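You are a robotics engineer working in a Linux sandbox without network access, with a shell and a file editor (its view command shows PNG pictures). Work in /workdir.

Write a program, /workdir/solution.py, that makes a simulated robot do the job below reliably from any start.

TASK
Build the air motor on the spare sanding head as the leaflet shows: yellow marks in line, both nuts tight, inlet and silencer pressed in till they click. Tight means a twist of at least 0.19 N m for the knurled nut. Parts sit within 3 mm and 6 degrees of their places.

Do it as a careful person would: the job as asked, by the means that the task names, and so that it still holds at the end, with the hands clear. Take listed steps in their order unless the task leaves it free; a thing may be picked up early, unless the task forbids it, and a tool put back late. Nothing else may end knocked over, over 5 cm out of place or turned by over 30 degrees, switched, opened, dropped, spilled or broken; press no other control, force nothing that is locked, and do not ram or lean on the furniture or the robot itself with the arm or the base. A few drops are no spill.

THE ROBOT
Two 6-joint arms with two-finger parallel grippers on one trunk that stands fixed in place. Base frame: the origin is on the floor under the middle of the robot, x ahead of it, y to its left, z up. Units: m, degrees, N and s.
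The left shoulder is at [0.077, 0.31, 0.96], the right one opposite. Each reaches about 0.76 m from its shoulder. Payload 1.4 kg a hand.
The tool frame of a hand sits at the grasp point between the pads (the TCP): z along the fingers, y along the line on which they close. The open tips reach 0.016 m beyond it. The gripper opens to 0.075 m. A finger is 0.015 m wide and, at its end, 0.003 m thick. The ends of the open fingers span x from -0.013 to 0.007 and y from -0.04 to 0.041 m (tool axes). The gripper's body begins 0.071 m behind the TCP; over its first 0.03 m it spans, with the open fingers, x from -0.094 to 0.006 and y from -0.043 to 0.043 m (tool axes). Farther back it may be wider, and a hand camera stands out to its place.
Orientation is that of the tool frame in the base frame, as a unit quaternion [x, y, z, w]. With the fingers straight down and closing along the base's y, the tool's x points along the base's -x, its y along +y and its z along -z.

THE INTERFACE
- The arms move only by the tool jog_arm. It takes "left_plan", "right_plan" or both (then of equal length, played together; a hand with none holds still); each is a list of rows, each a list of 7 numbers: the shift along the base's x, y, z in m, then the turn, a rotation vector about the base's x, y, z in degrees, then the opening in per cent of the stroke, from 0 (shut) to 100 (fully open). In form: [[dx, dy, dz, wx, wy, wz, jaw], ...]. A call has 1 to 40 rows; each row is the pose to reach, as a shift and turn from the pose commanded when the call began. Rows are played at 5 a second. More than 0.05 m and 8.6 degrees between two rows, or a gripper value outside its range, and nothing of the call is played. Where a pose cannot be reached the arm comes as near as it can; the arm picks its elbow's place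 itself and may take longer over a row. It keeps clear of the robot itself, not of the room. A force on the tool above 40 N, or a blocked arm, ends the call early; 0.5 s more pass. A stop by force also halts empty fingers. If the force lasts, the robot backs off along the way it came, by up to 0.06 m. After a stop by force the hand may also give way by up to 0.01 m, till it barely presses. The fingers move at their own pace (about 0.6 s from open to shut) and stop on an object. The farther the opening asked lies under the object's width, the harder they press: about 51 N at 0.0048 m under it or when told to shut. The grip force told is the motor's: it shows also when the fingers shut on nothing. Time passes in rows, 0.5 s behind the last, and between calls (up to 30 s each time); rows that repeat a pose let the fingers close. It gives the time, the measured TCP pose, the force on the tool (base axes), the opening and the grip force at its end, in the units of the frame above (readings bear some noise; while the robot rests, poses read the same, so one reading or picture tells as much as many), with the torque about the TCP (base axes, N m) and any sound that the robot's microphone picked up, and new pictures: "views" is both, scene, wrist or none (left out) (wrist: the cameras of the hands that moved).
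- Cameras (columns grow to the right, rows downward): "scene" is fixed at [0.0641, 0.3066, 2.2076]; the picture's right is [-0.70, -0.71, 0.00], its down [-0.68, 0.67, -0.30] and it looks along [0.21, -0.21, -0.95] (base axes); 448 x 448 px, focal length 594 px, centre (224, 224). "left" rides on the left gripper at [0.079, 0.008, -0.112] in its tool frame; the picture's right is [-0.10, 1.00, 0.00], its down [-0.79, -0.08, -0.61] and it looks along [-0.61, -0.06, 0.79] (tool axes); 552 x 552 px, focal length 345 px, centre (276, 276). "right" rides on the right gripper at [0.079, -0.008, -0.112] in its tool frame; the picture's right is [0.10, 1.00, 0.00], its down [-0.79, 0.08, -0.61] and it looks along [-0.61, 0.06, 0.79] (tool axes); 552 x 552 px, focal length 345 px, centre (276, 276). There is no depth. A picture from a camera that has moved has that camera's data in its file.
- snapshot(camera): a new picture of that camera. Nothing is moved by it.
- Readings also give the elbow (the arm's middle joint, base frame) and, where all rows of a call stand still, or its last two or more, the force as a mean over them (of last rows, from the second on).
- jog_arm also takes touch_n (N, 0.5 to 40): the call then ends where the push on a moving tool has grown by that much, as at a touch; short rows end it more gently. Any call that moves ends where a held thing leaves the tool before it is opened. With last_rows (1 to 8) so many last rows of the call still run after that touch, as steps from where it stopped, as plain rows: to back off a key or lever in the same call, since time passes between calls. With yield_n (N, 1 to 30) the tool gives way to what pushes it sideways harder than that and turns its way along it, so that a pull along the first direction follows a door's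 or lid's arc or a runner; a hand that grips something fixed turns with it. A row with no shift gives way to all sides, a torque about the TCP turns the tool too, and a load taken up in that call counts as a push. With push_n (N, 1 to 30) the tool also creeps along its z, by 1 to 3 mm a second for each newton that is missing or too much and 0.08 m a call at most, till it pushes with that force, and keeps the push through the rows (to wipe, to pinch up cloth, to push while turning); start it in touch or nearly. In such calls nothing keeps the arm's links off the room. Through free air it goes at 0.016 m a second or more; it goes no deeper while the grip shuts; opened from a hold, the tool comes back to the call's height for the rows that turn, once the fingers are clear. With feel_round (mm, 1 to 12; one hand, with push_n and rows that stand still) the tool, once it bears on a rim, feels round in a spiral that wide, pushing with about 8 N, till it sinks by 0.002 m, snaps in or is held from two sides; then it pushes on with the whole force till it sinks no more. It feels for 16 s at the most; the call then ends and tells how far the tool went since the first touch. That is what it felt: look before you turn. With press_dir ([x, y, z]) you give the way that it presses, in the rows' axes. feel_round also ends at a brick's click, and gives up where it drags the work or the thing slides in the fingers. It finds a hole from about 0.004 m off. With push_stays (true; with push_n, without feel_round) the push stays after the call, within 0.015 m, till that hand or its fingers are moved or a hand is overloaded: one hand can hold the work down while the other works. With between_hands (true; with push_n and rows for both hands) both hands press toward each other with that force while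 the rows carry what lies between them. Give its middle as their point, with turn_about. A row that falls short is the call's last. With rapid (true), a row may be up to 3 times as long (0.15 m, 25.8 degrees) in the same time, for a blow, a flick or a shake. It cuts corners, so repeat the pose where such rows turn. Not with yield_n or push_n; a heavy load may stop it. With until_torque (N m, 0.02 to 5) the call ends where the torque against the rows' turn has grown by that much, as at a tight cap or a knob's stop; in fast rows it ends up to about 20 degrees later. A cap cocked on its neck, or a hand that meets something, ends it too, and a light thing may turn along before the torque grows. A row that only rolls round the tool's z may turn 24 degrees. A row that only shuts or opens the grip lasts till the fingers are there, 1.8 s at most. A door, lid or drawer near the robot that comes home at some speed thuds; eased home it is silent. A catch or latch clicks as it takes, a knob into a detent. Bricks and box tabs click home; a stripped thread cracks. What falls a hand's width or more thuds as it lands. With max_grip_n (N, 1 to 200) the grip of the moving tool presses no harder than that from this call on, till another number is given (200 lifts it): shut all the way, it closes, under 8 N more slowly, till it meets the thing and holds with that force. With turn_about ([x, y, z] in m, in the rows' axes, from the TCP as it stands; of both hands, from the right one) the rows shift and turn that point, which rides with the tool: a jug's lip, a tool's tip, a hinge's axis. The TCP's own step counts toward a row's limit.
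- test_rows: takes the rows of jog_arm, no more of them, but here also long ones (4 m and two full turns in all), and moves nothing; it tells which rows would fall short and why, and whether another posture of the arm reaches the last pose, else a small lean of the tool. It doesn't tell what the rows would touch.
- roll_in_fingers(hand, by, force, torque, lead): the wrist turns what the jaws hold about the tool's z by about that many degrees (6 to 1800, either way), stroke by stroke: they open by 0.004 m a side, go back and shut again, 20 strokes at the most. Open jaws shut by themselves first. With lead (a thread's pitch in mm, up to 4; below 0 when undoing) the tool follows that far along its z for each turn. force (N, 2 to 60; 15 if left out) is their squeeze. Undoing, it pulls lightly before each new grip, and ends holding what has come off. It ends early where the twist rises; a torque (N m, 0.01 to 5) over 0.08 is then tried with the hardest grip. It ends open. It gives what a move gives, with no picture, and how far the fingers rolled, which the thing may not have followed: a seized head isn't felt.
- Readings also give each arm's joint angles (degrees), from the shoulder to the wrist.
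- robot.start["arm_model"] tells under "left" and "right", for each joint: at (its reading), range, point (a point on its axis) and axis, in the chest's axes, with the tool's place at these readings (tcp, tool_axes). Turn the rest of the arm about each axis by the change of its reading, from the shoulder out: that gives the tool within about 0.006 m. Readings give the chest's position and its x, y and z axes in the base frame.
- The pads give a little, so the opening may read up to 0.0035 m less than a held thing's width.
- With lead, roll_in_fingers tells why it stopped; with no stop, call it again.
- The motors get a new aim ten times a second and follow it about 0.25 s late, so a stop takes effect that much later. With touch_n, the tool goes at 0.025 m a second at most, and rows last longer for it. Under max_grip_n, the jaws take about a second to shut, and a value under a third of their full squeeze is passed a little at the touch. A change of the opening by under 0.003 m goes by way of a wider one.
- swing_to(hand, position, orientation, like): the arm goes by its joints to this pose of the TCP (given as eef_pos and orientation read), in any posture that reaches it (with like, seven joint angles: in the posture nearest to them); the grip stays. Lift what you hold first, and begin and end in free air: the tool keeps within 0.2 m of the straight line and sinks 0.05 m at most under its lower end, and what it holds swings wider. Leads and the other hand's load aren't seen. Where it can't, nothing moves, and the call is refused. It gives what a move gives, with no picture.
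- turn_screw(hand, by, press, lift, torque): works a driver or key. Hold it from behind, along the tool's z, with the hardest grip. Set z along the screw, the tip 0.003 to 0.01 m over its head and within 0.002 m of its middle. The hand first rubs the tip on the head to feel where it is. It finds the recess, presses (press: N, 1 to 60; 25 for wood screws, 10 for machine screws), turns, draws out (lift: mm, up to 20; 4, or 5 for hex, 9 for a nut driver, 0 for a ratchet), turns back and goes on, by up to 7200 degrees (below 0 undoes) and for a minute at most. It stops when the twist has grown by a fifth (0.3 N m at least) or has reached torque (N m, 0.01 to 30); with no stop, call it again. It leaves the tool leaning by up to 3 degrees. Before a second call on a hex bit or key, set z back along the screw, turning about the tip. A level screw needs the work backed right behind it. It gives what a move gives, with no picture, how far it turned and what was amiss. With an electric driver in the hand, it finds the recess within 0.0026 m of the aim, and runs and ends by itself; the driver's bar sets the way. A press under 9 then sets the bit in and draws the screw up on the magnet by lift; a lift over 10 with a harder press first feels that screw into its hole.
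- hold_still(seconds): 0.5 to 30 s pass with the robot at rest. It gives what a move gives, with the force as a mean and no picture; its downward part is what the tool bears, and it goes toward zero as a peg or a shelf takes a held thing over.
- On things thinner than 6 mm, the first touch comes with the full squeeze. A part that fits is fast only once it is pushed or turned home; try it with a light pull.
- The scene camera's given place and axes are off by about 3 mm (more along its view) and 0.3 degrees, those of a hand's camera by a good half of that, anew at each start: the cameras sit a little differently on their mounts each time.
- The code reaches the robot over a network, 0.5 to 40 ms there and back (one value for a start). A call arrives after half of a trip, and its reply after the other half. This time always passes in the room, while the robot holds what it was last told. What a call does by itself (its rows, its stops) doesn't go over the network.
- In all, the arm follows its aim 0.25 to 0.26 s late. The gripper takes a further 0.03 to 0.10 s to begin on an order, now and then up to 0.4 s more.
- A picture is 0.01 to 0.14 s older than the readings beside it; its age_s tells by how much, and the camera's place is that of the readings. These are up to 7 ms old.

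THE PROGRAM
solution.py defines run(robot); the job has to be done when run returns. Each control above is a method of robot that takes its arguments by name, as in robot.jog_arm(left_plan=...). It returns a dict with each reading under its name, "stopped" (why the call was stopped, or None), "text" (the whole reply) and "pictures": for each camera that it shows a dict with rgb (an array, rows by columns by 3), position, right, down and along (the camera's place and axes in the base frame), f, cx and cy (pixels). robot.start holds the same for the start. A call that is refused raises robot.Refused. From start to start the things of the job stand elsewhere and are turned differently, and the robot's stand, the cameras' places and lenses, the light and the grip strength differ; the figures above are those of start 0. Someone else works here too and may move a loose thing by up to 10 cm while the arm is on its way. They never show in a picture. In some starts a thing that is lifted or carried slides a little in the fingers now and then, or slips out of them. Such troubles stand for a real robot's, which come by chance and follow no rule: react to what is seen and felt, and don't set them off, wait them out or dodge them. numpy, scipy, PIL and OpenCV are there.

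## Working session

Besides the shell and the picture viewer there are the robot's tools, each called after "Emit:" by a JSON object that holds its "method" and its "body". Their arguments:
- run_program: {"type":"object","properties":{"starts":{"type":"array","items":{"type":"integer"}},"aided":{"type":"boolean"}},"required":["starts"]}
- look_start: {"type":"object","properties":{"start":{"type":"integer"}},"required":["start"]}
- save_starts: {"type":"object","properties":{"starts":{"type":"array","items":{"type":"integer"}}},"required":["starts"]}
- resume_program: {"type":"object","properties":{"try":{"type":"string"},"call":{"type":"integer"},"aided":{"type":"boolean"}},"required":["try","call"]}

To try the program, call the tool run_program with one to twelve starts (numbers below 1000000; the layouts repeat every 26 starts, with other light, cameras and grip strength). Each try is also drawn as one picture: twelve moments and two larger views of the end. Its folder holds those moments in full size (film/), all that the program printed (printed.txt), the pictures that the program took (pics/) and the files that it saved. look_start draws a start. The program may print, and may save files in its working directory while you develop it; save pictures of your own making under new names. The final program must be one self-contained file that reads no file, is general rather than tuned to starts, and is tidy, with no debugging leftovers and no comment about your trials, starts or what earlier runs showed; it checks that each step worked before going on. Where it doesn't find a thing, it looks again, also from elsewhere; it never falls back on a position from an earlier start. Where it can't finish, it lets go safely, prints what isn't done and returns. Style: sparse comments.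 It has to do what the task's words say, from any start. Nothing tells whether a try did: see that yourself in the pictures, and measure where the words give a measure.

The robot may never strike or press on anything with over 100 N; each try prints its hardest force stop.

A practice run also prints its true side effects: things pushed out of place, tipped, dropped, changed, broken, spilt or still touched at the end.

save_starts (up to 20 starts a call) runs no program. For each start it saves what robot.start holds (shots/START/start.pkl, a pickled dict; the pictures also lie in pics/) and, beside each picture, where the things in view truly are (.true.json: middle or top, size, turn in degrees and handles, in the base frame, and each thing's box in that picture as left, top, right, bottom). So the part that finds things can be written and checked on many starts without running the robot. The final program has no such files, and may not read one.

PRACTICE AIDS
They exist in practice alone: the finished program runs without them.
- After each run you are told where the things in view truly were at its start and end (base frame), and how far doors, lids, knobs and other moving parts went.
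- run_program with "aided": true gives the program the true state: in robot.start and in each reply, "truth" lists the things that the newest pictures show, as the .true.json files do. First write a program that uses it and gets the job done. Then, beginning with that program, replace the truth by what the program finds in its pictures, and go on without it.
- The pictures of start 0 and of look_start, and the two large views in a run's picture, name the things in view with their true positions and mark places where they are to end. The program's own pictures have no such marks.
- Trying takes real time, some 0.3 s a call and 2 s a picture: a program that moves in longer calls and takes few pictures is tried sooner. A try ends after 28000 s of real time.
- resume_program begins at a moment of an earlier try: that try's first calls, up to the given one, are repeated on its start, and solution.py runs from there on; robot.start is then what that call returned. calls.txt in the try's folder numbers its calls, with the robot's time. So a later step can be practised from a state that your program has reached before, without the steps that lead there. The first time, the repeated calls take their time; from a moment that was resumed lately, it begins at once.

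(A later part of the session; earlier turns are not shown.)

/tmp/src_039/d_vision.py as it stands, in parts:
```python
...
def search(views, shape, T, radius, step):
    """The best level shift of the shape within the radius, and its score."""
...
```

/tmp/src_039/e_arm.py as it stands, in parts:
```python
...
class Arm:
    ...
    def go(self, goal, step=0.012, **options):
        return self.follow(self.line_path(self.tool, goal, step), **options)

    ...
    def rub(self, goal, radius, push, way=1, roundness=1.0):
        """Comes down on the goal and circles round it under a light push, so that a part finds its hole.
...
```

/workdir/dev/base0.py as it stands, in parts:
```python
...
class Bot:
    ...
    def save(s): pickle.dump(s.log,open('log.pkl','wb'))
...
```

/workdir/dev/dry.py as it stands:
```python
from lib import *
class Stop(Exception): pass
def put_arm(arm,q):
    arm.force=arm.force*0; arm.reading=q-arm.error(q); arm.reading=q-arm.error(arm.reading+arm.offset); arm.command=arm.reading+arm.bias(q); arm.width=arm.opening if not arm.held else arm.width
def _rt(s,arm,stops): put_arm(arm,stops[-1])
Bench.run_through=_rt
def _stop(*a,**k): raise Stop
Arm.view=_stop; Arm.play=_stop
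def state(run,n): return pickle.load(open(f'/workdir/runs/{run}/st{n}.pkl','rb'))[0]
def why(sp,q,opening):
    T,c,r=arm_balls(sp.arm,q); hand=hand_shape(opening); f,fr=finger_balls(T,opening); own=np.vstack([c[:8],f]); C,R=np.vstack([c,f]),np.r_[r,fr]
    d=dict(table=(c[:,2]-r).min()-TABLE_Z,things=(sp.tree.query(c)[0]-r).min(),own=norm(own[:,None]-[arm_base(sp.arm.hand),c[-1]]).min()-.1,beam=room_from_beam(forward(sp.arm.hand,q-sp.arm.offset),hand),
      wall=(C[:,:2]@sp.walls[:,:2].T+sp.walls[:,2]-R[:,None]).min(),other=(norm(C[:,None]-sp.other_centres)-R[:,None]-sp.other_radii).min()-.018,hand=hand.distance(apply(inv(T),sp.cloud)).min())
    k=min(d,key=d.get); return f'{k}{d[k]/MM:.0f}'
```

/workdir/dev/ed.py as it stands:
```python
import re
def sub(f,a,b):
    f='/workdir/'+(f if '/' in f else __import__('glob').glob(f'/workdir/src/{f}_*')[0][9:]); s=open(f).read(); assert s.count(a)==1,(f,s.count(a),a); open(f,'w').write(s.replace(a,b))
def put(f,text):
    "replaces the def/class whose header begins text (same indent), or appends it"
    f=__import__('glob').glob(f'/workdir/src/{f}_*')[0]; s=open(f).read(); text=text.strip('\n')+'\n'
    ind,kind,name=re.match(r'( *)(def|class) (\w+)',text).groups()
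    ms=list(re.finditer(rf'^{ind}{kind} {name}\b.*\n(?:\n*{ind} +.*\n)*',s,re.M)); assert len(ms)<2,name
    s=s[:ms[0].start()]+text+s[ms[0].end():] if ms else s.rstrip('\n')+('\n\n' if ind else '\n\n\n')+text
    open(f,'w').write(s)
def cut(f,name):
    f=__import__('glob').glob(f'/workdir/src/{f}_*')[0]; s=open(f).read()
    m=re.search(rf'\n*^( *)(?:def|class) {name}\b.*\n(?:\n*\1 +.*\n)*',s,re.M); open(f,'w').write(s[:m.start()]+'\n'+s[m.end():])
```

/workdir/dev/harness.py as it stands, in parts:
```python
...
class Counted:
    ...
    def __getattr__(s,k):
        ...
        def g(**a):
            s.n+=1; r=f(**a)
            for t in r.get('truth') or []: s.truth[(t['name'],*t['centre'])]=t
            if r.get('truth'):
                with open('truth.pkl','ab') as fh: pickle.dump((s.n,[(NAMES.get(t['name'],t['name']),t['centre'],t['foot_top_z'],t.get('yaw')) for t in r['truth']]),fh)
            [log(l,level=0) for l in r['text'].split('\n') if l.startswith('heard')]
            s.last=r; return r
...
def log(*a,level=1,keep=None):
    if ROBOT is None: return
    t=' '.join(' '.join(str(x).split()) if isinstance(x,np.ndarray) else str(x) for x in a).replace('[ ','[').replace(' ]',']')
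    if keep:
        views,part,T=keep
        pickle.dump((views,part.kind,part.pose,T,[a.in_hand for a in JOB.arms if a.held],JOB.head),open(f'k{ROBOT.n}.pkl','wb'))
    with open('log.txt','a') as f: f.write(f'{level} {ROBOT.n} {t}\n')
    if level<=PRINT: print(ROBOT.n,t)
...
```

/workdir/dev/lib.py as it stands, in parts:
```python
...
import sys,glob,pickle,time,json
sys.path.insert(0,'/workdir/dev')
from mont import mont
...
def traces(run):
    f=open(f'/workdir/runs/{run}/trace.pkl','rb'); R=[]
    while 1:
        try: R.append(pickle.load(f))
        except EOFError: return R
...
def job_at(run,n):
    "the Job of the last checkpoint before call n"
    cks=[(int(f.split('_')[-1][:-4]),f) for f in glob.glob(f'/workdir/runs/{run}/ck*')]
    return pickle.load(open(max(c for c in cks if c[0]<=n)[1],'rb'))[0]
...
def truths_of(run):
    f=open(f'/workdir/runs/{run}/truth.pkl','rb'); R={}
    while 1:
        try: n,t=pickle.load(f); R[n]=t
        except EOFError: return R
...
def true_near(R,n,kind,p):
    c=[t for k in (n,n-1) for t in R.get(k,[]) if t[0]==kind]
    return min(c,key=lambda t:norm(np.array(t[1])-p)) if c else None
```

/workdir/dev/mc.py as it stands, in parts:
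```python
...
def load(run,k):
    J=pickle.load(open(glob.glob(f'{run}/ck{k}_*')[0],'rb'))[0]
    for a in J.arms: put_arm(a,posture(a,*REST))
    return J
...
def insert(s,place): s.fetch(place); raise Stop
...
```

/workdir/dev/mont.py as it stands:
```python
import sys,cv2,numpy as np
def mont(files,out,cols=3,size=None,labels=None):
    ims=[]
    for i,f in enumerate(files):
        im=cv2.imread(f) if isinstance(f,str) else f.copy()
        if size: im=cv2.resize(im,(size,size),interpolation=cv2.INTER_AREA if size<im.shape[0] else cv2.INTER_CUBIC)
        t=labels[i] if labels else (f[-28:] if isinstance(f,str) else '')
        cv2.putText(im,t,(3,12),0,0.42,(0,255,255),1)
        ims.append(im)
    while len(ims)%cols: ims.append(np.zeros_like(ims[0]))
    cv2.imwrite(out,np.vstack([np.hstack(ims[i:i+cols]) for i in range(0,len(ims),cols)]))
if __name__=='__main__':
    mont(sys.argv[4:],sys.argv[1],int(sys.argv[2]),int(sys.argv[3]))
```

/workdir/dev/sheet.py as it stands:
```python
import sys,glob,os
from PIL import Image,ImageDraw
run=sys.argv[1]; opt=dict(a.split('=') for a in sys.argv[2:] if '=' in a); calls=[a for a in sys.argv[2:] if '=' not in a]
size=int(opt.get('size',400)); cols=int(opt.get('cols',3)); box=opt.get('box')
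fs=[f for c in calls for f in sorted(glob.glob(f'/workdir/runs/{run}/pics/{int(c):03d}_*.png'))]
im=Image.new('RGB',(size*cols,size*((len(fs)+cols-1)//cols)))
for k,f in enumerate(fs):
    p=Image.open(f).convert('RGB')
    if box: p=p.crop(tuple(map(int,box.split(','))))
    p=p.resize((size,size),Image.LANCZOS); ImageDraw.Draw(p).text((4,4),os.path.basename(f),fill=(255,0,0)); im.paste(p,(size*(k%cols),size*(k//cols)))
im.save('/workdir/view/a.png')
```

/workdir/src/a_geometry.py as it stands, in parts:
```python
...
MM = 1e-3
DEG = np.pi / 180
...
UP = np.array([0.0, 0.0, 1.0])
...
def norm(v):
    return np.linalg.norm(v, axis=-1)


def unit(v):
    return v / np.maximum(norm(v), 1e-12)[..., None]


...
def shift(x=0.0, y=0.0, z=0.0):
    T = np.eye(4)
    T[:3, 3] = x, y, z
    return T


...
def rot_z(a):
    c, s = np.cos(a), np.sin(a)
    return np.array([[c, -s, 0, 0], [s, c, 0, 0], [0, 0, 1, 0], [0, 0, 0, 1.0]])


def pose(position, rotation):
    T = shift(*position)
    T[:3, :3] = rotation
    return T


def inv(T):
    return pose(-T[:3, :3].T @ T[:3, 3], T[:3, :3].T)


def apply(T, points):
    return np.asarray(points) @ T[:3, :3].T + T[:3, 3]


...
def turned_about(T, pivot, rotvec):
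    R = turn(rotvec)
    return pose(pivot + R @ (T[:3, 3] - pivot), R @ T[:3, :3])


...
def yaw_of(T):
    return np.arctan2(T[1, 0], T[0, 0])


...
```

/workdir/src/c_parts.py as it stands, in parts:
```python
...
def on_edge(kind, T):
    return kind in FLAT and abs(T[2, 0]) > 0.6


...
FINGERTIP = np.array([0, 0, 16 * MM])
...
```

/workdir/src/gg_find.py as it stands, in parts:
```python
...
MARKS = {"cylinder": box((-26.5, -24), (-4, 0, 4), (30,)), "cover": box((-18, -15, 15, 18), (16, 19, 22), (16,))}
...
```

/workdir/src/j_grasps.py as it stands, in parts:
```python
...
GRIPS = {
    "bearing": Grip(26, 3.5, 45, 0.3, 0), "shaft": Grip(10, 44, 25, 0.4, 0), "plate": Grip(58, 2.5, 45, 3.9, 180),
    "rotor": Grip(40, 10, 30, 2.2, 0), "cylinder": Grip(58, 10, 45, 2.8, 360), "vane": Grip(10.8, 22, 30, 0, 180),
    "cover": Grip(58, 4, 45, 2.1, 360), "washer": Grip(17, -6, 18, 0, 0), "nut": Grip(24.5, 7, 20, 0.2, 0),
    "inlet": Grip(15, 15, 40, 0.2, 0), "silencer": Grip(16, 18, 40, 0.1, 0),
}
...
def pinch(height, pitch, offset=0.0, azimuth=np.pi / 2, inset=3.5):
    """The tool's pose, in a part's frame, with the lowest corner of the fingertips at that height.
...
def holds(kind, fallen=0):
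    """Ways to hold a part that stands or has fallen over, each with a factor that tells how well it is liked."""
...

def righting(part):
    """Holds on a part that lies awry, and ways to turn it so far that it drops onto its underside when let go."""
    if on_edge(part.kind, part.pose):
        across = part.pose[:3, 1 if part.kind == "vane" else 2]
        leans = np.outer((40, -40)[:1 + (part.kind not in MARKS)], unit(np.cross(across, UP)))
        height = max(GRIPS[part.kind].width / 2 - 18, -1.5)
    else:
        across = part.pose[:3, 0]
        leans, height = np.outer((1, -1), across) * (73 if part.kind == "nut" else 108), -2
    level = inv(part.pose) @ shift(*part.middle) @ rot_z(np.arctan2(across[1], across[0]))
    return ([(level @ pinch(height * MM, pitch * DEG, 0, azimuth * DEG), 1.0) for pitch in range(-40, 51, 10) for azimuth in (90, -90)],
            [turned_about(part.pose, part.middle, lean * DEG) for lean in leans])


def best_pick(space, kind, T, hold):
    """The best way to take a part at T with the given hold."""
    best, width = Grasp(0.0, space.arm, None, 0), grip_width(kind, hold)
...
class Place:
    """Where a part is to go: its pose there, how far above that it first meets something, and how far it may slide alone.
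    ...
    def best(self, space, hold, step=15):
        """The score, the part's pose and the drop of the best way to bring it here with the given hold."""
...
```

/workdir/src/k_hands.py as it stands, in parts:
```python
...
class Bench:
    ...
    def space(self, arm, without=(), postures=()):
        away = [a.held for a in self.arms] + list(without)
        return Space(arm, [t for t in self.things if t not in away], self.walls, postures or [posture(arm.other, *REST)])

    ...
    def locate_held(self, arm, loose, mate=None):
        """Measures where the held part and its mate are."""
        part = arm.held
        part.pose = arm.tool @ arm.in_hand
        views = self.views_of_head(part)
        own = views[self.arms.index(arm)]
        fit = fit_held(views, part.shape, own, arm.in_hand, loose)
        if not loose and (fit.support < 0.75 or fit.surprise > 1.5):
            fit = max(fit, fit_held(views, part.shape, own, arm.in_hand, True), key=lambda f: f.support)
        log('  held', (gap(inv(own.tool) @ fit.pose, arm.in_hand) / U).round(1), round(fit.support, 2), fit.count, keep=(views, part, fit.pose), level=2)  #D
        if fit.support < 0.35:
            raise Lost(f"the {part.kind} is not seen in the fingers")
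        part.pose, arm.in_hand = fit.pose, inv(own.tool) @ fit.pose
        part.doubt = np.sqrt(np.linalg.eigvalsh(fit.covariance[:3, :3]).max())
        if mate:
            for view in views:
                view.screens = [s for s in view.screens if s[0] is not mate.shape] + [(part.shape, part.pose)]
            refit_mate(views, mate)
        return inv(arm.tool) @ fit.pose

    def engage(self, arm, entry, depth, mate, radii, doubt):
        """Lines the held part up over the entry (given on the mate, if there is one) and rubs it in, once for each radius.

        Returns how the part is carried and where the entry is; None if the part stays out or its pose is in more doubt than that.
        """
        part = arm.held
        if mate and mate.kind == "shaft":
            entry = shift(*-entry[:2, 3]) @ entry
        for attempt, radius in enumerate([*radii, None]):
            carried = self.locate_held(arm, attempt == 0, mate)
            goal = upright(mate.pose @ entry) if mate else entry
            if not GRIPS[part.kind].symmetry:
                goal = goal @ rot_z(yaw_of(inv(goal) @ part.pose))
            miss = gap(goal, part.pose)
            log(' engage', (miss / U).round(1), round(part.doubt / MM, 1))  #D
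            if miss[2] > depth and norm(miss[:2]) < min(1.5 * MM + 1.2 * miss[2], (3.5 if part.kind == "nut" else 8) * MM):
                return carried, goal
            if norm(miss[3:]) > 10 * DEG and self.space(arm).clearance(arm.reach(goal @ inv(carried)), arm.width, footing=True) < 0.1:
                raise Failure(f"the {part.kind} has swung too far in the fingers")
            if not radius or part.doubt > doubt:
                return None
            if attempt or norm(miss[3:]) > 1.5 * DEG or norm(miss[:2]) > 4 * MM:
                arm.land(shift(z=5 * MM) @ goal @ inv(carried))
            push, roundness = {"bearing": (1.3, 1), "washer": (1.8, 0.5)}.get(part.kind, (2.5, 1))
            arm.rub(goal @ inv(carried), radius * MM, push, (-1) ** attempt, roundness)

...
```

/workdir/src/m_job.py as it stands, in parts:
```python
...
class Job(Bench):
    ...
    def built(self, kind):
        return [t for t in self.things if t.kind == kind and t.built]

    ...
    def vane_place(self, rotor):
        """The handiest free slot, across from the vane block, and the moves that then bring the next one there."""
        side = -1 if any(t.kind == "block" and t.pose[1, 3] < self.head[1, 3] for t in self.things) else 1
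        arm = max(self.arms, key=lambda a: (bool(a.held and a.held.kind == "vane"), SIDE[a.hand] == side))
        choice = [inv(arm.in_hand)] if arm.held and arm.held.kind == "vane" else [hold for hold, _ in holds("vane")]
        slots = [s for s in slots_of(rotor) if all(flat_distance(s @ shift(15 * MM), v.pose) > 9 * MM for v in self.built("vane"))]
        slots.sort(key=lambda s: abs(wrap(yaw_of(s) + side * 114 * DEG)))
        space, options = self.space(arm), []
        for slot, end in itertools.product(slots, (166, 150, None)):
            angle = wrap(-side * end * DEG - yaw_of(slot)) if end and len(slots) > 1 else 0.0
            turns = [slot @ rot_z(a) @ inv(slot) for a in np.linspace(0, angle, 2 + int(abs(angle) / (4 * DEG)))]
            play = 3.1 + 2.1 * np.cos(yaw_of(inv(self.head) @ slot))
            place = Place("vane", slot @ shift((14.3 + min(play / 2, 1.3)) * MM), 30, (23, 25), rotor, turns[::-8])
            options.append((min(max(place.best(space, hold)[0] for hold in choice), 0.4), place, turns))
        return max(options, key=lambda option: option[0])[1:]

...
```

```bash
cd /workdir/dev; python3 - <<'E'
import sys; sys.path.insert(0,'/workdir/dev')
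from ed import *
put('j','''
def righting(part):
    """Holds on a part that lies awry, and ways to turn it so far that it drops onto its underside when let go."""
    if on_edge(part.kind, part.pose):
        across = part.pose[:3, 1 if part.kind == "vane" else 2]
        leans = np.outer((40, -40)[:1 + (part.kind not in MARKS)], unit(np.cross(across, UP)))
        height, offsets = max(GRIPS[part.kind].width / 2 - 18, -1.5), (0,)
    else:
        across, height = part.pose[:3, 0], -2
        angle, offsets = (73, (0,)) if part.kind == "nut" else (108, (-22, 22))
        leans = np.outer((angle, -angle), across)
    level = inv(part.pose) @ shift(*part.middle) @ rot_z(np.arctan2(across[1], across[0]))
    return ([(level @ pinch(height * MM, pitch * DEG, offset * MM, azimuth * DEG), 1.0)
             for pitch, offset, azimuth in itertools.product(range(-35, 46, 5), offsets, (90, -90))],
            [turned_about(part.pose, part.middle, lean * DEG) for lean in leans])
''')
E
python3 mc.py 0 20 cover nut | tail; tail -5 /tmp/mc1.txt
cat > sl.py <<'E'
from lib import *
import re
for d in sorted(glob.glob('/workdir/runs/03[2-9]_*')+glob.glob('/workdir/runs/04*')+glob.glob('/workdir/runs/05*')):
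    if not os.path.exists(d+'/log.txt'): continue
    L=open(d+'/log.txt').read().split('\n')
    for i,l in enumerate(L):
        if ' FETCH ' in l or ' DETOUR ' in l or ' ASIDE ' in l: f=l
        if 'TROUBLE' in l and ('slipped' in l or 'not seen in the fingers' in l):
            where=re.findall(r', in (\w+)',L[i+1]); nxt=next((m for m in L[i:] if ' FETCH ' in m or ' DETOUR ' in m or ' ASIDE ' in m),''); st=next((m for m in L[i:] if 'STOCK' in m),'')
            k=l.split()[4]; print(d[-13:].split('/')[-1],k,l.split()[5],'>'.join(where[2:-2]),re.search(r'\[.*?\]',f)[0],nxt.split()[2:3],(re.search(r'\[.*?\]',nxt) or [''])[0],re.findall(rf"\('{k}', (.*?)\)",st))
E
python3 sl.py
```

```text
   4 148 cover [ 0.476 -0.244] [ 0.09 -0.19] 180 axis 45 the cover cannot be moved out of the way
   5 148 cover [ 0.513 -0.236] [ 0.12 -0.19] 180 axis -67 the cover cannot be moved out of the way
cover 18
   7 155 nut [ 0.869 -0.435] [ 0.38 -0.38] 50.6 axis 78 no grasp takes the nut to its place
   19 141 nut [ 0.19  -0.104] [-0.2 -0. ] 90 axis -120 no grasp takes the nut to its place
nut 18
   14 135 cylinder [0.456 0.107] [0.01 0.21] 180 axis 53 the cylinder cannot be moved out of the way
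cylinder 16
   6 139 vane [0.738 0.357] [0.25 0.36] 90 axis -44 no grasp takes the vane to its place
   9 139 vane [0.745 0.378] [0.26 0.38] 90 axis -31 the vane cannot be moved out of the way
vane 18
032_start60 vane slipped insert>engage [0.472 0.378 0.746] ['FETCH'] [0.44 0.379 0.746] []
032_start63 plate slipped insert>fetch>put_down>travel>run_through [0.234 0.01 0.74] ['DETOUR'] [0.234 0.019 0.74] []
032_start63 nut slipped insert>fetch>pick>go [0.476 -0.267 0.74] ['FETCH'] [0.48 -0.269 0.74] []
032_start64 vane is insert [0.369 0.273 0.746] []  []
032_start64 vane is insert [0.369 0.273 0.746] []  []
032_start64 vane is insert [0.369 0.273 0.746] []  []
032_start64 vane is insert [0.369 0.273 0.746] []  []
032_start71 washer is insert [0.316 -0.35 0.756] ['FETCH'] [0.314 -0.307 0.757] []
032_start71 washer is insert [0.316 -0.35 0.756] ['FETCH'] [0.314 -0.307 0.757] []
032_start71 washer is insert [0.316 -0.35 0.756] ['FETCH'] [0.314 -0.307 0.757] []
035_start48 washer slipped insert>engage [0.412 -0.307 0.756] ['FETCH'] [0.454 -0.087 0.75] ['0.71, 0', '0.7, 0']
035_start48 washer is insert [0.374 -0.117 0.74] ['FETCH'] [0.454 -0.087 0.75] ['0.69, 0']
035_start53 cylinder slipped insert>travel>run_through [0.352 0.26 0.741] ['FETCH'] [0.377 0.252 0.74] []
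035_start53 plate slipped insert>travel>run_through [0.563 -0.412 0.74] ['FETCH'] [0.597 -0.393 0.74] []
035_start53 plate slipped insert>travel>run_through [0.597 -0.393 0.74] ['DETOUR'] [0.286 0.086 0.74] []
035_start56 washer slipped insert>engage [0.615 -0.221 0.756] ['FETCH'] [0.624 -0.264 0.756] []
035_start56 washer slipped insert>engage [0.624 -0.264 0.756] ['FETCH'] [0.452 -0.088 0.75] ['0.71, 0']
035_start66 washer slipped insert>engage [0.555 -0.239 0.756] ['FETCH'] [0.456 -0.039 0.75] ['0.7, 0']
035_start77 washer slipped insert>engage [0.448 -0.374 0.756] ['FETCH'] [0.364 -0.05 0.74] []
035_start77 washer slipped insert>engage [0.364 -0.05 0.74] ['FETCH'] [0.491 -0.016 0.876] []
037_start86 plate slipped insert>fetch>put_down>travel>run_through [0.212 0.019 0.74] ['FETCH'] [0.31 0.145 0.74] []
037_start86 cover slipped insert>fetch>pick>go [0.466 -0.208 0.74] ['DETOUR'] [0.464 -0.209 0.74] []
037_start98 plate slipped insert>fetch>pick>go [0.328 0.292 0.74] ['DETOUR'] [0.327 0.291 0.74] []
037_start98 nut slipped insert>travel>run_through [0.27 -0.29 0.74] ['FETCH'] [0.293 -0.267 0.74] []
039_start123 vane slipped  [0.517 0.411 0.746] ['FETCH'] [0.547 0.409 0.746] []
039_start126 cylinder slipped insert>fetch>put_down>go [0.678 0.368 0.74] ['FETCH'] [0.57 0.222 0.74] []
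039_start126 cylinder slipped insert>travel>run_through [0.57 0.222 0.74] []  []
041_start124 vane is insert [0.418 0.399 0.744] ['DETOUR'] [0.508 0.081 0.741] ['1.03, 90']
044_start137 cylinder slipped insert>fetch>pick>go [0.457 0.458 0.74] ['FETCH'] [0.476 0.441 0.74] []
```

```bash
cd /workdir/dev; cat > vs.py <<'E'
from lib import *
import re
rows=[]
for d in [d for r in sys.argv[1:] for d in sorted(glob.glob(f'/workdir/runs/{r}*'))]:
    L=open(d+'/log.txt').read().split('\n'); out=[]; step=-1
    for l in L:
        w=l.split()
        if len(w)<3 or w[0]=='4': continue
        if w[2]=='STEP': step=int(w[3]); n=0
        if 5<=step<=9:
            if w[2]=='FETCH': pitch=w[-1]; hand=w[-4][0]
            if w[2]=='engage': n+=1
            if w[2]=='TROUBLE': out.append('T')
            if w[2]=='turn': out.append(f'{hand}p{pitch} a{w[4]}:{n-1}'); rows.append((int(w[4]),int(pitch),n-1))
    H=job_at(d.split('/')[-1],500).head
    print(d[-3:],H[:2,3].round(2),' | '.join(out))
R=np.array(rows)
for lo in range(-180,-50,15):
    m=(R[:,0]>=lo)&(R[:,0]<lo+15)
    if m.any(): print(lo,m.sum(),R[m,2].mean().round(1),(R[m,2]>3).sum())
E
python3 vs.py 039 044
```

```text
108 [ 0.54 -0.  ] lp45 a-84:1 | lp45 a-98:1 | lp45 a-95:1 | lp45 a-94:1 | lp45 a-99:1
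117 [ 0.44 -0.  ] lp25 a-127:1 | lp30 a-91:1 | lp30 a-90:2 | lp30 a-90:2 | lp35 a-86:1
118 [0.54 0.05] lp40 a-148:1 | lp40 a-93:2 | lp40 a-85:1 | lp40 a-85:1 | lp40 a-86:1
119 [ 0.49 -0.05] lp40 a-144:2 | lp45 a-93:3 | lp45 a-87:2 | lp45 a-86:1 | lp45 a-86:9
120 [ 0.48 -0.05] lp45 a-85:1 | lp45 a-82:3 | lp45 a-88:1 | lp45 a-88:3 | lp45 a-98:1
121 [ 0.44 -0.  ] lp30 a-90:1 | lp30 a-96:1 | lp30 a-92:1 | lp30 a-93:1 | lp30 a-91:1
123 [0.44 0.05] lp15 a-139:1 | lp21 a-82:3 | lp11 a-50:12 | T | lp25 a4:7 | lp30 a85:1
124 [ 0.44 -0.1 ] lp40 a-133:1 | lp40 a-85:1 | lp45 a-12:3 | lp55 a66:1 | T | T | T | T | T | T
126 [ 0.54 -0.  ] 
128 [0.49 0.1 ] lp35 a-115:1 | lp25 a-94:1 | lp25 a-94:1 | lp30 a-91:1 | lp35 a-95:1
131 [0.44 0.05] lp30 a-80:2 | lp20 a-95:1 | lp20 a-96:1 | lp20 a-91:1 | lp25 a-91:1
132 [ 0.54 -0.05] lp50 a-79:2 | lp45 a-93:1 | lp45 a-94:1 | lp45 a-93:1 | lp45 a-101:1
133 [ 0.54 -0.05] lp45 a-137:1 | lp45 a-93:3 | lp50 a-80:4 | lp45 a-92:1 | lp45 a-91:1
135 [ 0.44 -0.1 ] lp40 a-148:1 | lp35 a-86:2 | lp45 a-93:1 | lp40 a-90:1 | lp39 a-89:1
136 [ 0.44 -0.05] lp30 a-117:1 | lp40 a-90:1 | lp40 a-86:1 | lp40 a-90:1 | lp40 a-92:1
137 [ 0.49 -0.  ] lp40 a-89:1 | lp40 a-86:1 | lp40 a-87:1 | lp40 a-84:2 | lp40 a-83:1
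138 [ 0.39 -0.  ] T | lp25 a-87:17 | lp35 a-86:1 | lp25 a-88:1 | lp25 a-96:2 | lp25 a-92:1
139 [ 0.49 -0.  ] lp35 a-144:1 | lp40 a-95:1 | lp45 a-86:2 | lp45 a-91:1 | lp45 a-86:1
140 [0.43 0.05] lp20 a-107:1 | T | lp25 a-90:1 | lp20 a-95:1 | lp25 a-88:1 | lp25 a-92:1
141 [ 0.39 -0.1 ] lp30 a-127:1 | lp45 a-92:2 | lp25 a-91:1 | lp25 a-90:2 | lp45 a-93:1
148 [ 0.39 -0.05] lp30 a-94:1 | lp30 a-93:1 | lp30 a-93:1 | lp30 a-93:2 | lp30 a-95:2
151 [ 0.49 -0.1 ] lp45 a-145:1 | lp45 a-97:1 | lp50 a-91:1 | lp50 a-95:1 | lp45 a-99:1
153 [ 0.44 -0.05] lp40 a-88:1 | lp40 a-95:1 | lp40 a-101:1 | lp40 a-97:1 | lp40 a-95:1
155 [ 0.49 -0.05] lp45 a-81:6 | lp45 a-86:2 | lp45 a-89:1 | lp45 a-88:1 | lp45 a-89:2
-150 7 1.1 0
-135 3 1.0 0
-120 3 1.0 0
-105 51 1.2 0
-90 45 2.1 4
-60 1 12.0 1
```

```bash
cd /workdir/dev; cat > ve.py <<'E'
from lib import *
import re
for run,st in zip(sys.argv[1::2],sys.argv[2::2]):
    d='/workdir/runs/'+run; L=open(d+'/log.txt').read().split('\n'); step=-1; R=truths_of(run); print(run,st); TR={r['n']:r for r in traces(run)}
    for l in L:
        w=l.split()
        if len(w)<3 or w[0]=='4': continue
        if w[2]=='STEP': step=int(w[3])
        if step==int(st) and w[2]=='engage':
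            n=int(w[1]); views,kind,P,T,ih,H=pickle.load(open(f'{d}/k{n}.pkl','rb')); v=true_near(R,n,'vane',apply(T,.015*UP)); r=true_near(R,n,'rotor',T[:3,3]); s=''
            if v and r:
                o=np.array(v[1][:2])-r[1][:2]; a=np.arctan2(o[1],o[0])/DEG; sl=a+(r[3]-a+36)%72-36
                s=f'TRUE r{norm(o)/MM:.1f} side{norm(o)/MM*(a-sl)*DEG:.1f} in{(.85-v[2][0])/MM:.0f} slot{sl:.0f} dyaw{(v[3]-sl+90)%180-90:.0f} estyaw{(yaw_of(T)/DEG-v[3]+90)%180-90:.0f}'
            t=TR[max(k for k in TR if k<n)]
            print(' ',n,' '.join(w[3:]),s,'tip',(apply(inv(ih[0]),FINGERTIP)/MM).round(0),(t['r']/DEG).round().astype(int))
E
python3 ve.py 039_start119 9 044_start155 5 044_start133 7 044_start138 5 039_start120 6
```

```text
039_start119 9
  368 [2.2 0.6 -10.2 0.4 0.2 -0.1] 0.5 TRUE r16.1 side-3.1 in-11 slot-86 dyaw6 estyaw-5 tip [ 0. -1. 25.] [-49  47  64  37  35  45]
  371 [2.4 -1.7 0.4 -0.4 -0.3 0.5] 0.4 TRUE r14.3 side-4.0 in0 slot-86 dyaw5 estyaw-4 tip [ 0. -4. 24.] [-49  47  65  36  35  44]
  375 [1.9 -0. 0.2 0.2 -0.1 0.] 0.4 TRUE r15.1 side-3.1 in0 slot-86 dyaw6 estyaw-5 tip [-0. -4. 23.] [-49  48  65  36  35  45]
  379 [3.2 0.2 0.3 -0.2 0.1 0.1] 0.4 TRUE r16.5 side-5.2 in0 slot-86 dyaw5 estyaw-4 tip [-0. -4. 23.] [-49  48  64  37  35  45]
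  383 [0.6 -0.5 0.4 -0.1 0.2 -0.2] 0.4 TRUE r15.0 side-2.1 in0 slot-86 dyaw5 estyaw-4 tip [-0. -4. 23.] [-49  48  64  37  35  45]
  389 [-2.2 1. -6.6 -0.1 2. 0.1] 0.5 TRUE r17.1 side0.8 in-7 slot-86 dyaw4 estyaw-4 tip [-0. -4. 23.] [-48  48  62  38  34  44]
  393 [2.8 -1.9 0.6 -0.5 -0.1 0.2] 0.4 TRUE r14.3 side-4.0 in0 slot-86 dyaw4 estyaw-3 tip [-0. -4. 24.] [-48  49  60  41  33  45]
  397 [1.6 0.9 0.8 -0. 0.4 0.4] 0.4 TRUE r16.1 side-3.1 in0 slot-86 dyaw5 estyaw-4 tip [-0. -4. 23.] [-48  50  59  41  32  45]
  401 [4.3 1.3 0.6 -0.6 -0.6 0.9] 0.4 TRUE r17.5 side-5.3 in1 slot-86 dyaw4 estyaw-3 tip [-0. -4. 23.] [-48  51  57  44  32  46]
  405 [0.4 -1.7 6.5 -0.4 -0.9 0.4] 0.4 TRUE r14.1 side0.5 in6 slot-84 dyaw3 estyaw-3 tip [-0. -5. 23.] [-48  51  57  43  32  46]
044_start155 5
  203 [-3.3 -1.2 -9.5 -0.3 5.4 -0.3] 1.4 TRUE r14.0 side-2.2 in-10 slot-81 dyaw3 estyaw-3 tip [ 0. -1. 25.] [-47  51  57  45  35  48]
  208 [3.2 -1. 1.6 -0.3 -0.8 0.3] 1.2 TRUE r14.6 side-6.3 in1 slot-81 dyaw2 estyaw-2 tip [ 0. -1. 25.] [-46  56  47  54  30  49]
  212 [3.4 1.1 1.6 0.4 -1.3 -0.1] 0.8 TRUE r16.5 side-6.6 in0 slot-81 dyaw2 estyaw-2 tip [ 0. -1. 25.] [-46  56  48  53  30  50]
  216 [4.5 0.9 1.4 -0.4 -1.2 0.6] 0.8 TRUE r16.8 side-7.7 in1 slot-81 dyaw1 estyaw-1 tip [ 0. -1. 25.] [-46  55  49  52  31  49]
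  220 [1.4 1.5 1.2 0.1 -0.2 0.1] 0.8 TRUE r17.1 side-4.7 in0 slot-81 dyaw2 estyaw-1 tip [ 0. -1. 25.] [-46  55  51  50  32  49]
  228 [2.4 1.3 -8.7 0.2 -0.7 1.] 0.5 TRUE r16.0 side-2.5 in-9 slot-81 dyaw1 estyaw-1 tip [ 0. -1. 25.] [-46  54  50  51  32  48]
  231 [1. -1.5 9.6 -0.4 -1.2 0.] 0.8 TRUE r14.3 side0.8 in10 slot-81 dyaw2 estyaw-1 tip [ 0. -4. 24.] [-46  55  51  49  32  49]
044_start133 7
  281 [-5.1 0. -8.7 -0.7 5.6 -0.1] 3.4 TRUE r16.3 side0.5 in-9 slot-81 dyaw2 estyaw-1 tip [-0. -2. 26.] [-45  59  44  44  38  43]
  289 [-4.2 1.9 -17. 1.8 2.8 -0.5] 1.4 TRUE r18.1 side-0.8 in-18 slot-81 dyaw3 estyaw-2 tip [ 0.  1. 26.] [-44  63  33  53  34  45]
  296 [7.8 -1.5 0.3 0.4 -0.9 0.7] 0.4 TRUE r14.6 side-6.3 in1 slot-81 dyaw2 estyaw-2 tip [ 0.  1. 26.] [-44  64  34  53  33  44]
  302 [1.7 2. 0.3 0.7 1.9 0.8] 0.9 TRUE r18.0 side-1.8 in0 slot-81 dyaw2 estyaw-1 tip [-0. -3. 25.] [-44  64  35  52  34  44]
  308 [0.2 -1.3 16.3 1.4 1.2 0.7] 3.4 TRUE r14.3 side0.5 in16 slot-80 dyaw1 estyaw-1 tip [-0. -3. 25.] [-44  64  38  49  33  45]
044_start138 5
  194 [1.2 0.8 -10.5 0.4 2.7 -0.2] 0.4 TRUE r16.5 side-1.7 in-10 slot-98 dyaw12 estyaw-11 tip [ 0. -3. 24.] [-45  34  79  51  13  29]
  198 [-0.3 -1.3 0.6 0.2 1.9 0.7] 0.6 TRUE r14.0 side0.7 in2 slot-97 dyaw11 estyaw-11 tip [-0. -2. 23.] [-44  37  76  53  11  28]
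  202 [1.3 -0.1 -0.8 0.2 -0.1 -0.3] 0.5 TRUE r15.1 side-0.2 in1 slot-97 dyaw11 estyaw-10 tip [-0. -3. 22.] [-44  39  72  57  10  29]
  206 [0.1 -0.2 0.3 0. 0.5 -0.2] 0.5 TRUE r15.0 side0.8 in2 slot-97 dyaw10 estyaw-9 tip [-0. -4. 22.] [-44  40  72  57  10  28]
  210 [-0.4 -1.1 0.8 0.1 0.7 2.2] 0.4 TRUE r15.0 side1.3 in2 slot-95 dyaw8 estyaw-9 tip [-0. -4. 22.] [-43  40  71  58  10  28]
  216 [1.4 0.7 -8.7 -0.6 -1.4 3.5] 0.4 TRUE r16.1 side-0.6 in-8 slot-95 dyaw6 estyaw-9 tip [-0. -4. 22.] [-43  40  68  60   9  27]
  220 [0.7 1.5 -0.2 0.2 -0.2 -0.1] 0.3 TRUE r17.0 side0.5 in1 slot-95 dyaw10 estyaw-9 tip [-0. -3. 23.] [-44  39  72  57  11  31]
  224 [0.2 -1.1 1.3 -0.2 -0.5 2.2] 0.5 TRUE r15.0 side0.5 in2 slot-92 dyaw7 estyaw-9 tip [-0. -3. 23.] [-44  39  73  56  11  30]
  228 [-0.1 0.2 2. -0.2 0.2 3.1] 0.5 TRUE r16.0 side1.0 in3 slot-90 dyaw6 estyaw-8 tip [-0. -3. 23.] [-44  40  72  56  12  32]
  232 [2.3 -0.7 -0.2 0.2 -0.6 -0.] 0.4 TRUE r15.0 side-1.3 in1 slot-89 dyaw8 estyaw-7 tip [-0. -3. 23.] [-44  40  71  59  12  35]
  238 [2.9 0.8 -9.6 -0.2 -1.2 8.] 0.3 TRUE r17.1 side-2.3 in-9 slot-89 dyaw-1 estyaw-7 tip [-0. -3. 23.] [-44  38  72  57  10  26]
  242 [0.2 -1.3 0.4 -0. 2.9 1.8] 0.4 TRUE r14.0 side0.8 in2 slot-89 dyaw7 estyaw-7 tip [-0. -3. 23.] [-44  39  74  56  13  34]
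  246 [0. -1.2 0.8 -0.2 1.2 1.7] 0.6 TRUE r15.1 side1.2 in3 slot-87 dyaw6 estyaw-6 tip [-0. -4. 22.] [-44  42  68  60  12  36]
  250 [-0.1 -1.3 0.6 -0.5 -0.1 -0.3] 0.5 TRUE r15.1 side1.2 in2 slot-87 dyaw7 estyaw-6 tip [-0. -4. 22.] [-43  43  65  63  11  37]
  254 [-0.3 -1.4 1. -0.1 0.1 0.6] 0.5 TRUE r15.1 side0.9 in3 slot-86 dyaw6 estyaw-6 tip [-0. -4. 22.] [-43  43  66  63  11  37]
  258 [0. 0.1 0.4 0.8 -2.4 -0.9] 0.6 TRUE r16.1 side0.9 in1 slot-86 dyaw6 estyaw-4 tip [-0. -4. 22.] [-43  43  65  63  11  38]
  271 [3.7 -1. -9.1 -0.2 -1.4 1.5] 0.4 TRUE r15.0 side-2.1 in-8 slot-86 dyaw2 estyaw-3 tip [-0. -3. 23.] [-44  40  68  62  12  36]
  275 [0.7 -0.9 6.9 -0.6 -0. 2.3] 0.5 TRUE r14.1 side0.5 in8 slot-84 dyaw2 estyaw-3 tip [-0. -3. 23.] [-44  41  71  59  14  37]
039_start120 6
  326 [-2.9 -0.8 -6.5 -1.1 5.2 0.3] 1.5 TRUE r15.1 side-4.1 in-8 slot-82 dyaw3 estyaw-3 tip [ 0. -3. 25.] [-48  51  57  45  37  50]
  331 [3.6 0.6 2.2 -0. -2.5 0.2] 3.5 TRUE r16.8 side-7.4 in1 slot-82 dyaw3 estyaw-3 tip [ 0. -1. 25.] [-47  55  48  53  32  51]
  339 [6.5 2. -9.4 -0.1 -1.4 0.6] 0.4 TRUE r18.4 side-6.6 in-10 slot-82 dyaw2 estyaw-3 tip [ 0. -2. 25.] [-47  53  51  51  34  51]
  343 [1. -1.4 9.7 -0.1 -1.2 -0.1] 0.6 TRUE r14.1 side0.0 in9 slot-82 dyaw3 estyaw-3 tip [-0. -6. 24.] [-47  54  54  46  35  51]
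```

```bash
cd /workdir/dev; sed -i "s/t\['foot_top_z'\],t.get('yaw'))/t['foot_top_z'],t.get('yaw'),t.get('tilt'))/" harness.py; cat > rb.py <<'E'
from lib import *
import re
N='be sh pl ro cy va va va va va pl be co wa wa nu - nu - in si'.split(); rows={}; first={}
for d in [d for r in sys.argv[1:] for d in sorted(glob.glob(f'/workdir/runs/{r}*'))]:
    run=d.split('/')[-1]; TR={r['n']:r for r in traces(run)}
    for l in open(d+'/log.txt'):
        w=l.split()
        if len(w)<3 or w[0]=='4': continue
        if w[2]=='STEP': step=int(w[3])
        if w[2]=='engage':
            n=int(w[1]); m=np.array(re.search(r'\[(.*)\]',l)[1].split(),float); t=TR[max(k for k in TR if k<n)]; a=t['r'][0]
            e=[m[0]*np.cos(a)+m[1]*np.sin(a),-m[0]*np.sin(a)+m[1]*np.cos(a)]
            if t['by']=='rub' and m[2]<2: rows.setdefault(N[step],[]).append([*e,t['r'][2]/DEG])
            if t['by']!='rub': first.setdefault(N[step],[]).append([*e,t['r'][2]/DEG,np.hypot(*m[3:5])])
for k,v in rows.items():
    v=np.array(v); f=np.array(first[k]); print(k,len(f),'failed rubs',len(v),v.mean(0).round(1),v.std(0).round(1),'| before',f.mean(0).round(1),f.std(0).round(1))
E
python3 rb.py 039 044 037
```

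```text
be 70 failed rubs 14 [ 0.8 -0.  94.4] [ 1.3  1.2 17.7] | before [ 1.4  1.1 90.1  0.9] [ 1.6  1.4 15.4  0.6]
va 187 failed rubs 97 [ 1.1  0.9 65.4] [ 1.5  1.8 15. ] | before [ 1.5  2.  70.8  2.1] [ 1.8  1.6 13.5  1.6]
wa 71 failed rubs 16 [ 0.8  1.  71.6] [ 1.3  2.1 13.6] | before [ 1.   0.3 72.9  1.1] [ 1.1  1.  11.3  1.3]
si 30 failed rubs 10 [ 1.3  1.6 78. ] [1.8 2.9 7.3] | before [ 0.9  0.3 77.2  0.9] [1.7 1.4 9.  0.8]
in 34 failed rubs 9 [ 3.2  2.2 83. ] [2.8 1.  1.5] | before [ 1.2  0.6 83.7  1.5] [ 1.8  1.8 10.3  1.9]
ro 38 failed rubs 12 [ 0.2 -0.6 82.5] [ 1.6  2.1 15.1] | before [ 1.1  1.1 70.4  0.7] [ 1.2  1.4 11.4  1. ]
sh 36 failed rubs 2 [ 0.3  2.8 77.2] [0.1 0.2 2.6] | before [-1.1  0.9 79.3  1.3] [2.7 1.4 6.8 0.7]
nu 66 failed rubs 1 [ 1.   2.6 87.8] [0. 0. 0.] | before [ 1.7  0.6 82.2  1.7] [1.4 1.  8.6 1. ]
```

```bash
cd /workdir/dev; cat > t5.py <<'E'
from mc import *
for run in sorted(glob.glob('/workdir/runs/044_*')):
    J=load(run,6); rotor=J.built('rotor')[0]; arm=J.arms[0]; sp=J.space(arm); out=[]
    for a0,end in ((-82,166),(-90,166),(-98,174),(-104,180)):
        slot=shift(*rotor.pose[:3,3])@rot_z(a0*DEG); angle=(-end-a0)*DEG
        turns = [slot @ rot_z(a) @ inv(slot) for a in np.linspace(0, angle, 2 + int(abs(angle) / (4 * DEG)))]
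        s=[]
        for on in (turns[::-8],()):
            place = Place("vane", slot @ shift(15.6 * MM), 30, (23, 25), rotor, on)
            s.append(max((round(float(place.best(sp,h)[0]),2),round(np.arcsin(-h[2,0])/DEG)) for h,_ in holds('vane')))
        out.append(s)
    print(run[-3:],J.head[:2,3].round(2),*out)
E
python3 t5.py
```

```text
133 [ 0.54 -0.05] [(1.13, 50), (1.76, 60)] [(1.18, 45), (1.88, 60)] [(1.21, 45), (1.88, 60)] [(0.93, 45), (1.88, 60)]
135 [ 0.44 -0.1 ] [(0.4, 40), (0.4, 40)] [(1.29, 40), (1.5, 60)] [(1.7, 45), (1.87, 60)] [(1.68, 45), (1.87, 60)]
136 [ 0.44 -0.05] [(1.79, 45), (1.85, 50)] [(1.84, 40), (1.84, 50)] [(1.87, 45), (1.87, 55)] [(1.87, 45), (1.87, 60)]
137 [ 0.49 -0.  ] [(1.87, 45), (1.88, 55)] [(1.88, 40), (1.88, 60)] [(1.88, 40), (1.89, 50)] [(1.87, 45), (1.89, 55)]
138 [ 0.39 -0.  ] [(1.57, 40), (1.92, 60)] [(1.58, 20), (1.93, 55)] [(1.48, 35), (1.93, 55)] [(1.38, 40), (1.93, 50)]
139 [ 0.49 -0.  ] [(1.77, 45), (1.88, 55)] [(1.77, 45), (1.88, 60)] [(1.76, 45), (1.88, 60)] [(1.73, 45), (1.88, 60)]
140 [0.43 0.05] [(1.69, 45), (1.92, 55)] [(1.69, 45), (1.92, 50)] [(1.65, 40), (1.89, 40)] [(1.59, 45), (1.89, 35)]
141 [ 0.39 -0.1 ] [(0.0, 60), (0.0, 60)] [(0.76, 60), (0.76, 60)] [(1.66, 45), (1.66, 50)] [(1.7, 45), (1.7, 45)]
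148 [ 0.39 -0.05] [(1.74, 45), (1.88, 50)] [(1.74, 45), (1.88, 50)] [(1.73, 40), (1.88, 45)] [(1.69, 40), (1.88, 45)]
151 [ 0.49 -0.1 ] [(0.46, 55), (0.47, 55)] [(1.1, 50), (1.76, 60)] [(1.24, 45), (1.88, 60)] [(1.13, 45), (1.88, 60)]
153 [ 0.44 -0.05] [(1.74, 45), (1.87, 50)] [(1.8, 40), (1.87, 55)] [(1.87, 45), (1.87, 60)] [(1.87, 45), (1.87, 60)]
155 [ 0.49 -0.05] [(1.36, 45), (1.86, 60)] [(1.48, 45), (1.87, 55)] [(1.46, 45), (1.85, 50)] [(1.38, 45), (1.81, 45)]
```

```bash
cd /workdir/dev; python3 - <<'E'
import sys; sys.path.insert(0,'/workdir/dev')
from ed import *
sub('m','(166, 150, None)','(177, 166, 150, None)')
sub('k','''        part = arm.held
        if mate and mate.kind == "shaft":''','''        part, lead = arm.held, np.zeros(2)
        if mate and mate.kind == "shaft":''')
sub('k','''            arm.rub(goal @ inv(carried), radius''','''            lead = 0.6 * lead + 0.4 * bool(attempt) * np.clip(miss[:2], -4 * MM, 4 * MM)
            arm.rub(shift(*lead) @ goal @ inv(carried), radius''')
E
cd ..; ls runs/045_start168/pics | grep png | sort -n | awk -F_ '$1>170 && $1<700' | sed 's/.png//; s/_left/L/; s/_right/R/' | tr '\n' ' ' | fold -w 220; echo; echo;  ls runs/045_start157/pics | grep png | sort -n | awk -F_ '$1>250 && $1<900' | sed 's/.png//; s/_left/L/; s/_right/R/' | tr '\n' ' ' | fold -w 220
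```

```text
175L 176R 178L 179R 186L 187R 190L 192L 195L 203L 207L 209L 211L 218L 219R 221L 222R 230L 231R 233L 235L 237L 244L 245R 248L 249R 253L 254R 257L 258R 261L 262R 268L 269R 272L 273R 277L 278R 281L 282R 286L 287R 293L 294R 
296L 297R 301L 302R 305L 306R 310L 311R 314L 315R 322R 328L 329R 331L 332R 335L 336R 340L 341R 344L 345R 352L 353R 356L 357R 360L 361R 364L 365R 369L 370R 376L 377R 380L 381R 385L 386R 389L 390R 393L 394R 398L 399R 412L 
415L 419L 421L 423L 425L 427L 429L 431L 433L 436R 438R 440R 442R 444R 446R 448R 450R 454L 456L 458L 464L 465R 468L 469R 472L 473R 477L 478R 481L 482R 488L 489R 492L 493R 496L 497R 501L 502R 505L 506R 512L 513R 516L 517R 
520L 521R 525L 526R 529L 530R 533L 534R 542R 548L 549R 551L 552R 555L 556R 559L 560R 563L 564R 566L 567R 571L 572R 573L 574R 576L 578L 587L 588R 594L 595R 597L 598R 603L 604R 605L 606R 608L 610L 612L 619L 620R 623L 624R 
626L 627R 631L 632R 633L 634R 637R 639R 641R 654L 658L 660L 662L 664L 666L 668L 670L 672L 675R 677R 679R 681R 683R 685R 687R 689R 692L 694L 697L 

251R 253R 255R 259L 261L 263L 271L 272R 274L 275R 281L 282R 284L 287L 295L 298L 301L 303L 309L 310R 312L 313R 321L 322R 324L 326L 328L 335L 336R 339L 340R 343L 344R 347L 348R 352L 353R 354L 355R 357L 359L 361L 368L 369R 
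372L 373R 375L 376R 380L 381R 382L 383R 385L 387L 394L 395R 398L 399R 402L 403R 406L 407R 411L 412R 413L 414R 416L 418L 420L 426L 427R 431L 432R 434L 435R 443L 446L 448L 450L 452L 455L 457L 459L 461L 464R 466R 468R 470R 
472R 474R 476R 478R 482L 484L 486L 493L 494R 497L 498R 502L 503R 506L 507R 509L 510R 514L 515R 516L 517R 519L 521L 523L 534L 537L 539L 541L 547L 548R 550L 551R 557L 558R 562L 564L 566L 574L 575R 578L 579R 582L 583R 587L 
588R 592L 593R 595R 597R 599R 607R 610R 612R 619L 620R 622L 623R 628L 629R 631R 633R 635R 644L 645R 649L 650R 653L 654R 658L 659R 661R 663R 665R 674L 675R 677L 678R 682L 683R 687L 688R 691L 693L 695L 702L 703R 705L 706R 
711L 712R 732L 733R 755L 756R 778L 779R 813L 814R 829L 830R 832L 834L 840L 842L 844L 846L 848L 850L 853L 855L 858R 860R 862R 864R 866R 868R 870R 872R 875L 877L 879L 881L 883L 885L 887L 889L 892R 894R 896R 898R 
```

```bash
cd /workdir; python3 dev/sheet.py 045_start168 230 244 245 261 262 310 311 344 345 393 394 563 size=330 cols=6 box=156,126,396,366; cp view/a.png view/b.png; python3 dev/sheet.py 045_start157 416 420 426 427 431 432 434 435 443 482 484 486 size=330 cols=6 box=156,126,396,366; python3 -c "
from PIL import Image
a,b=Image.open('view/b.png'),Image.open('view/a.png'); c=Image.new('RGB',(a.width,a.height+b.height)); c.paste(a,(0,0)); c.paste(b,(0,a.height)); c.resize((1650,1100)).save('view/a.png')"
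```

```text
(no output)
```

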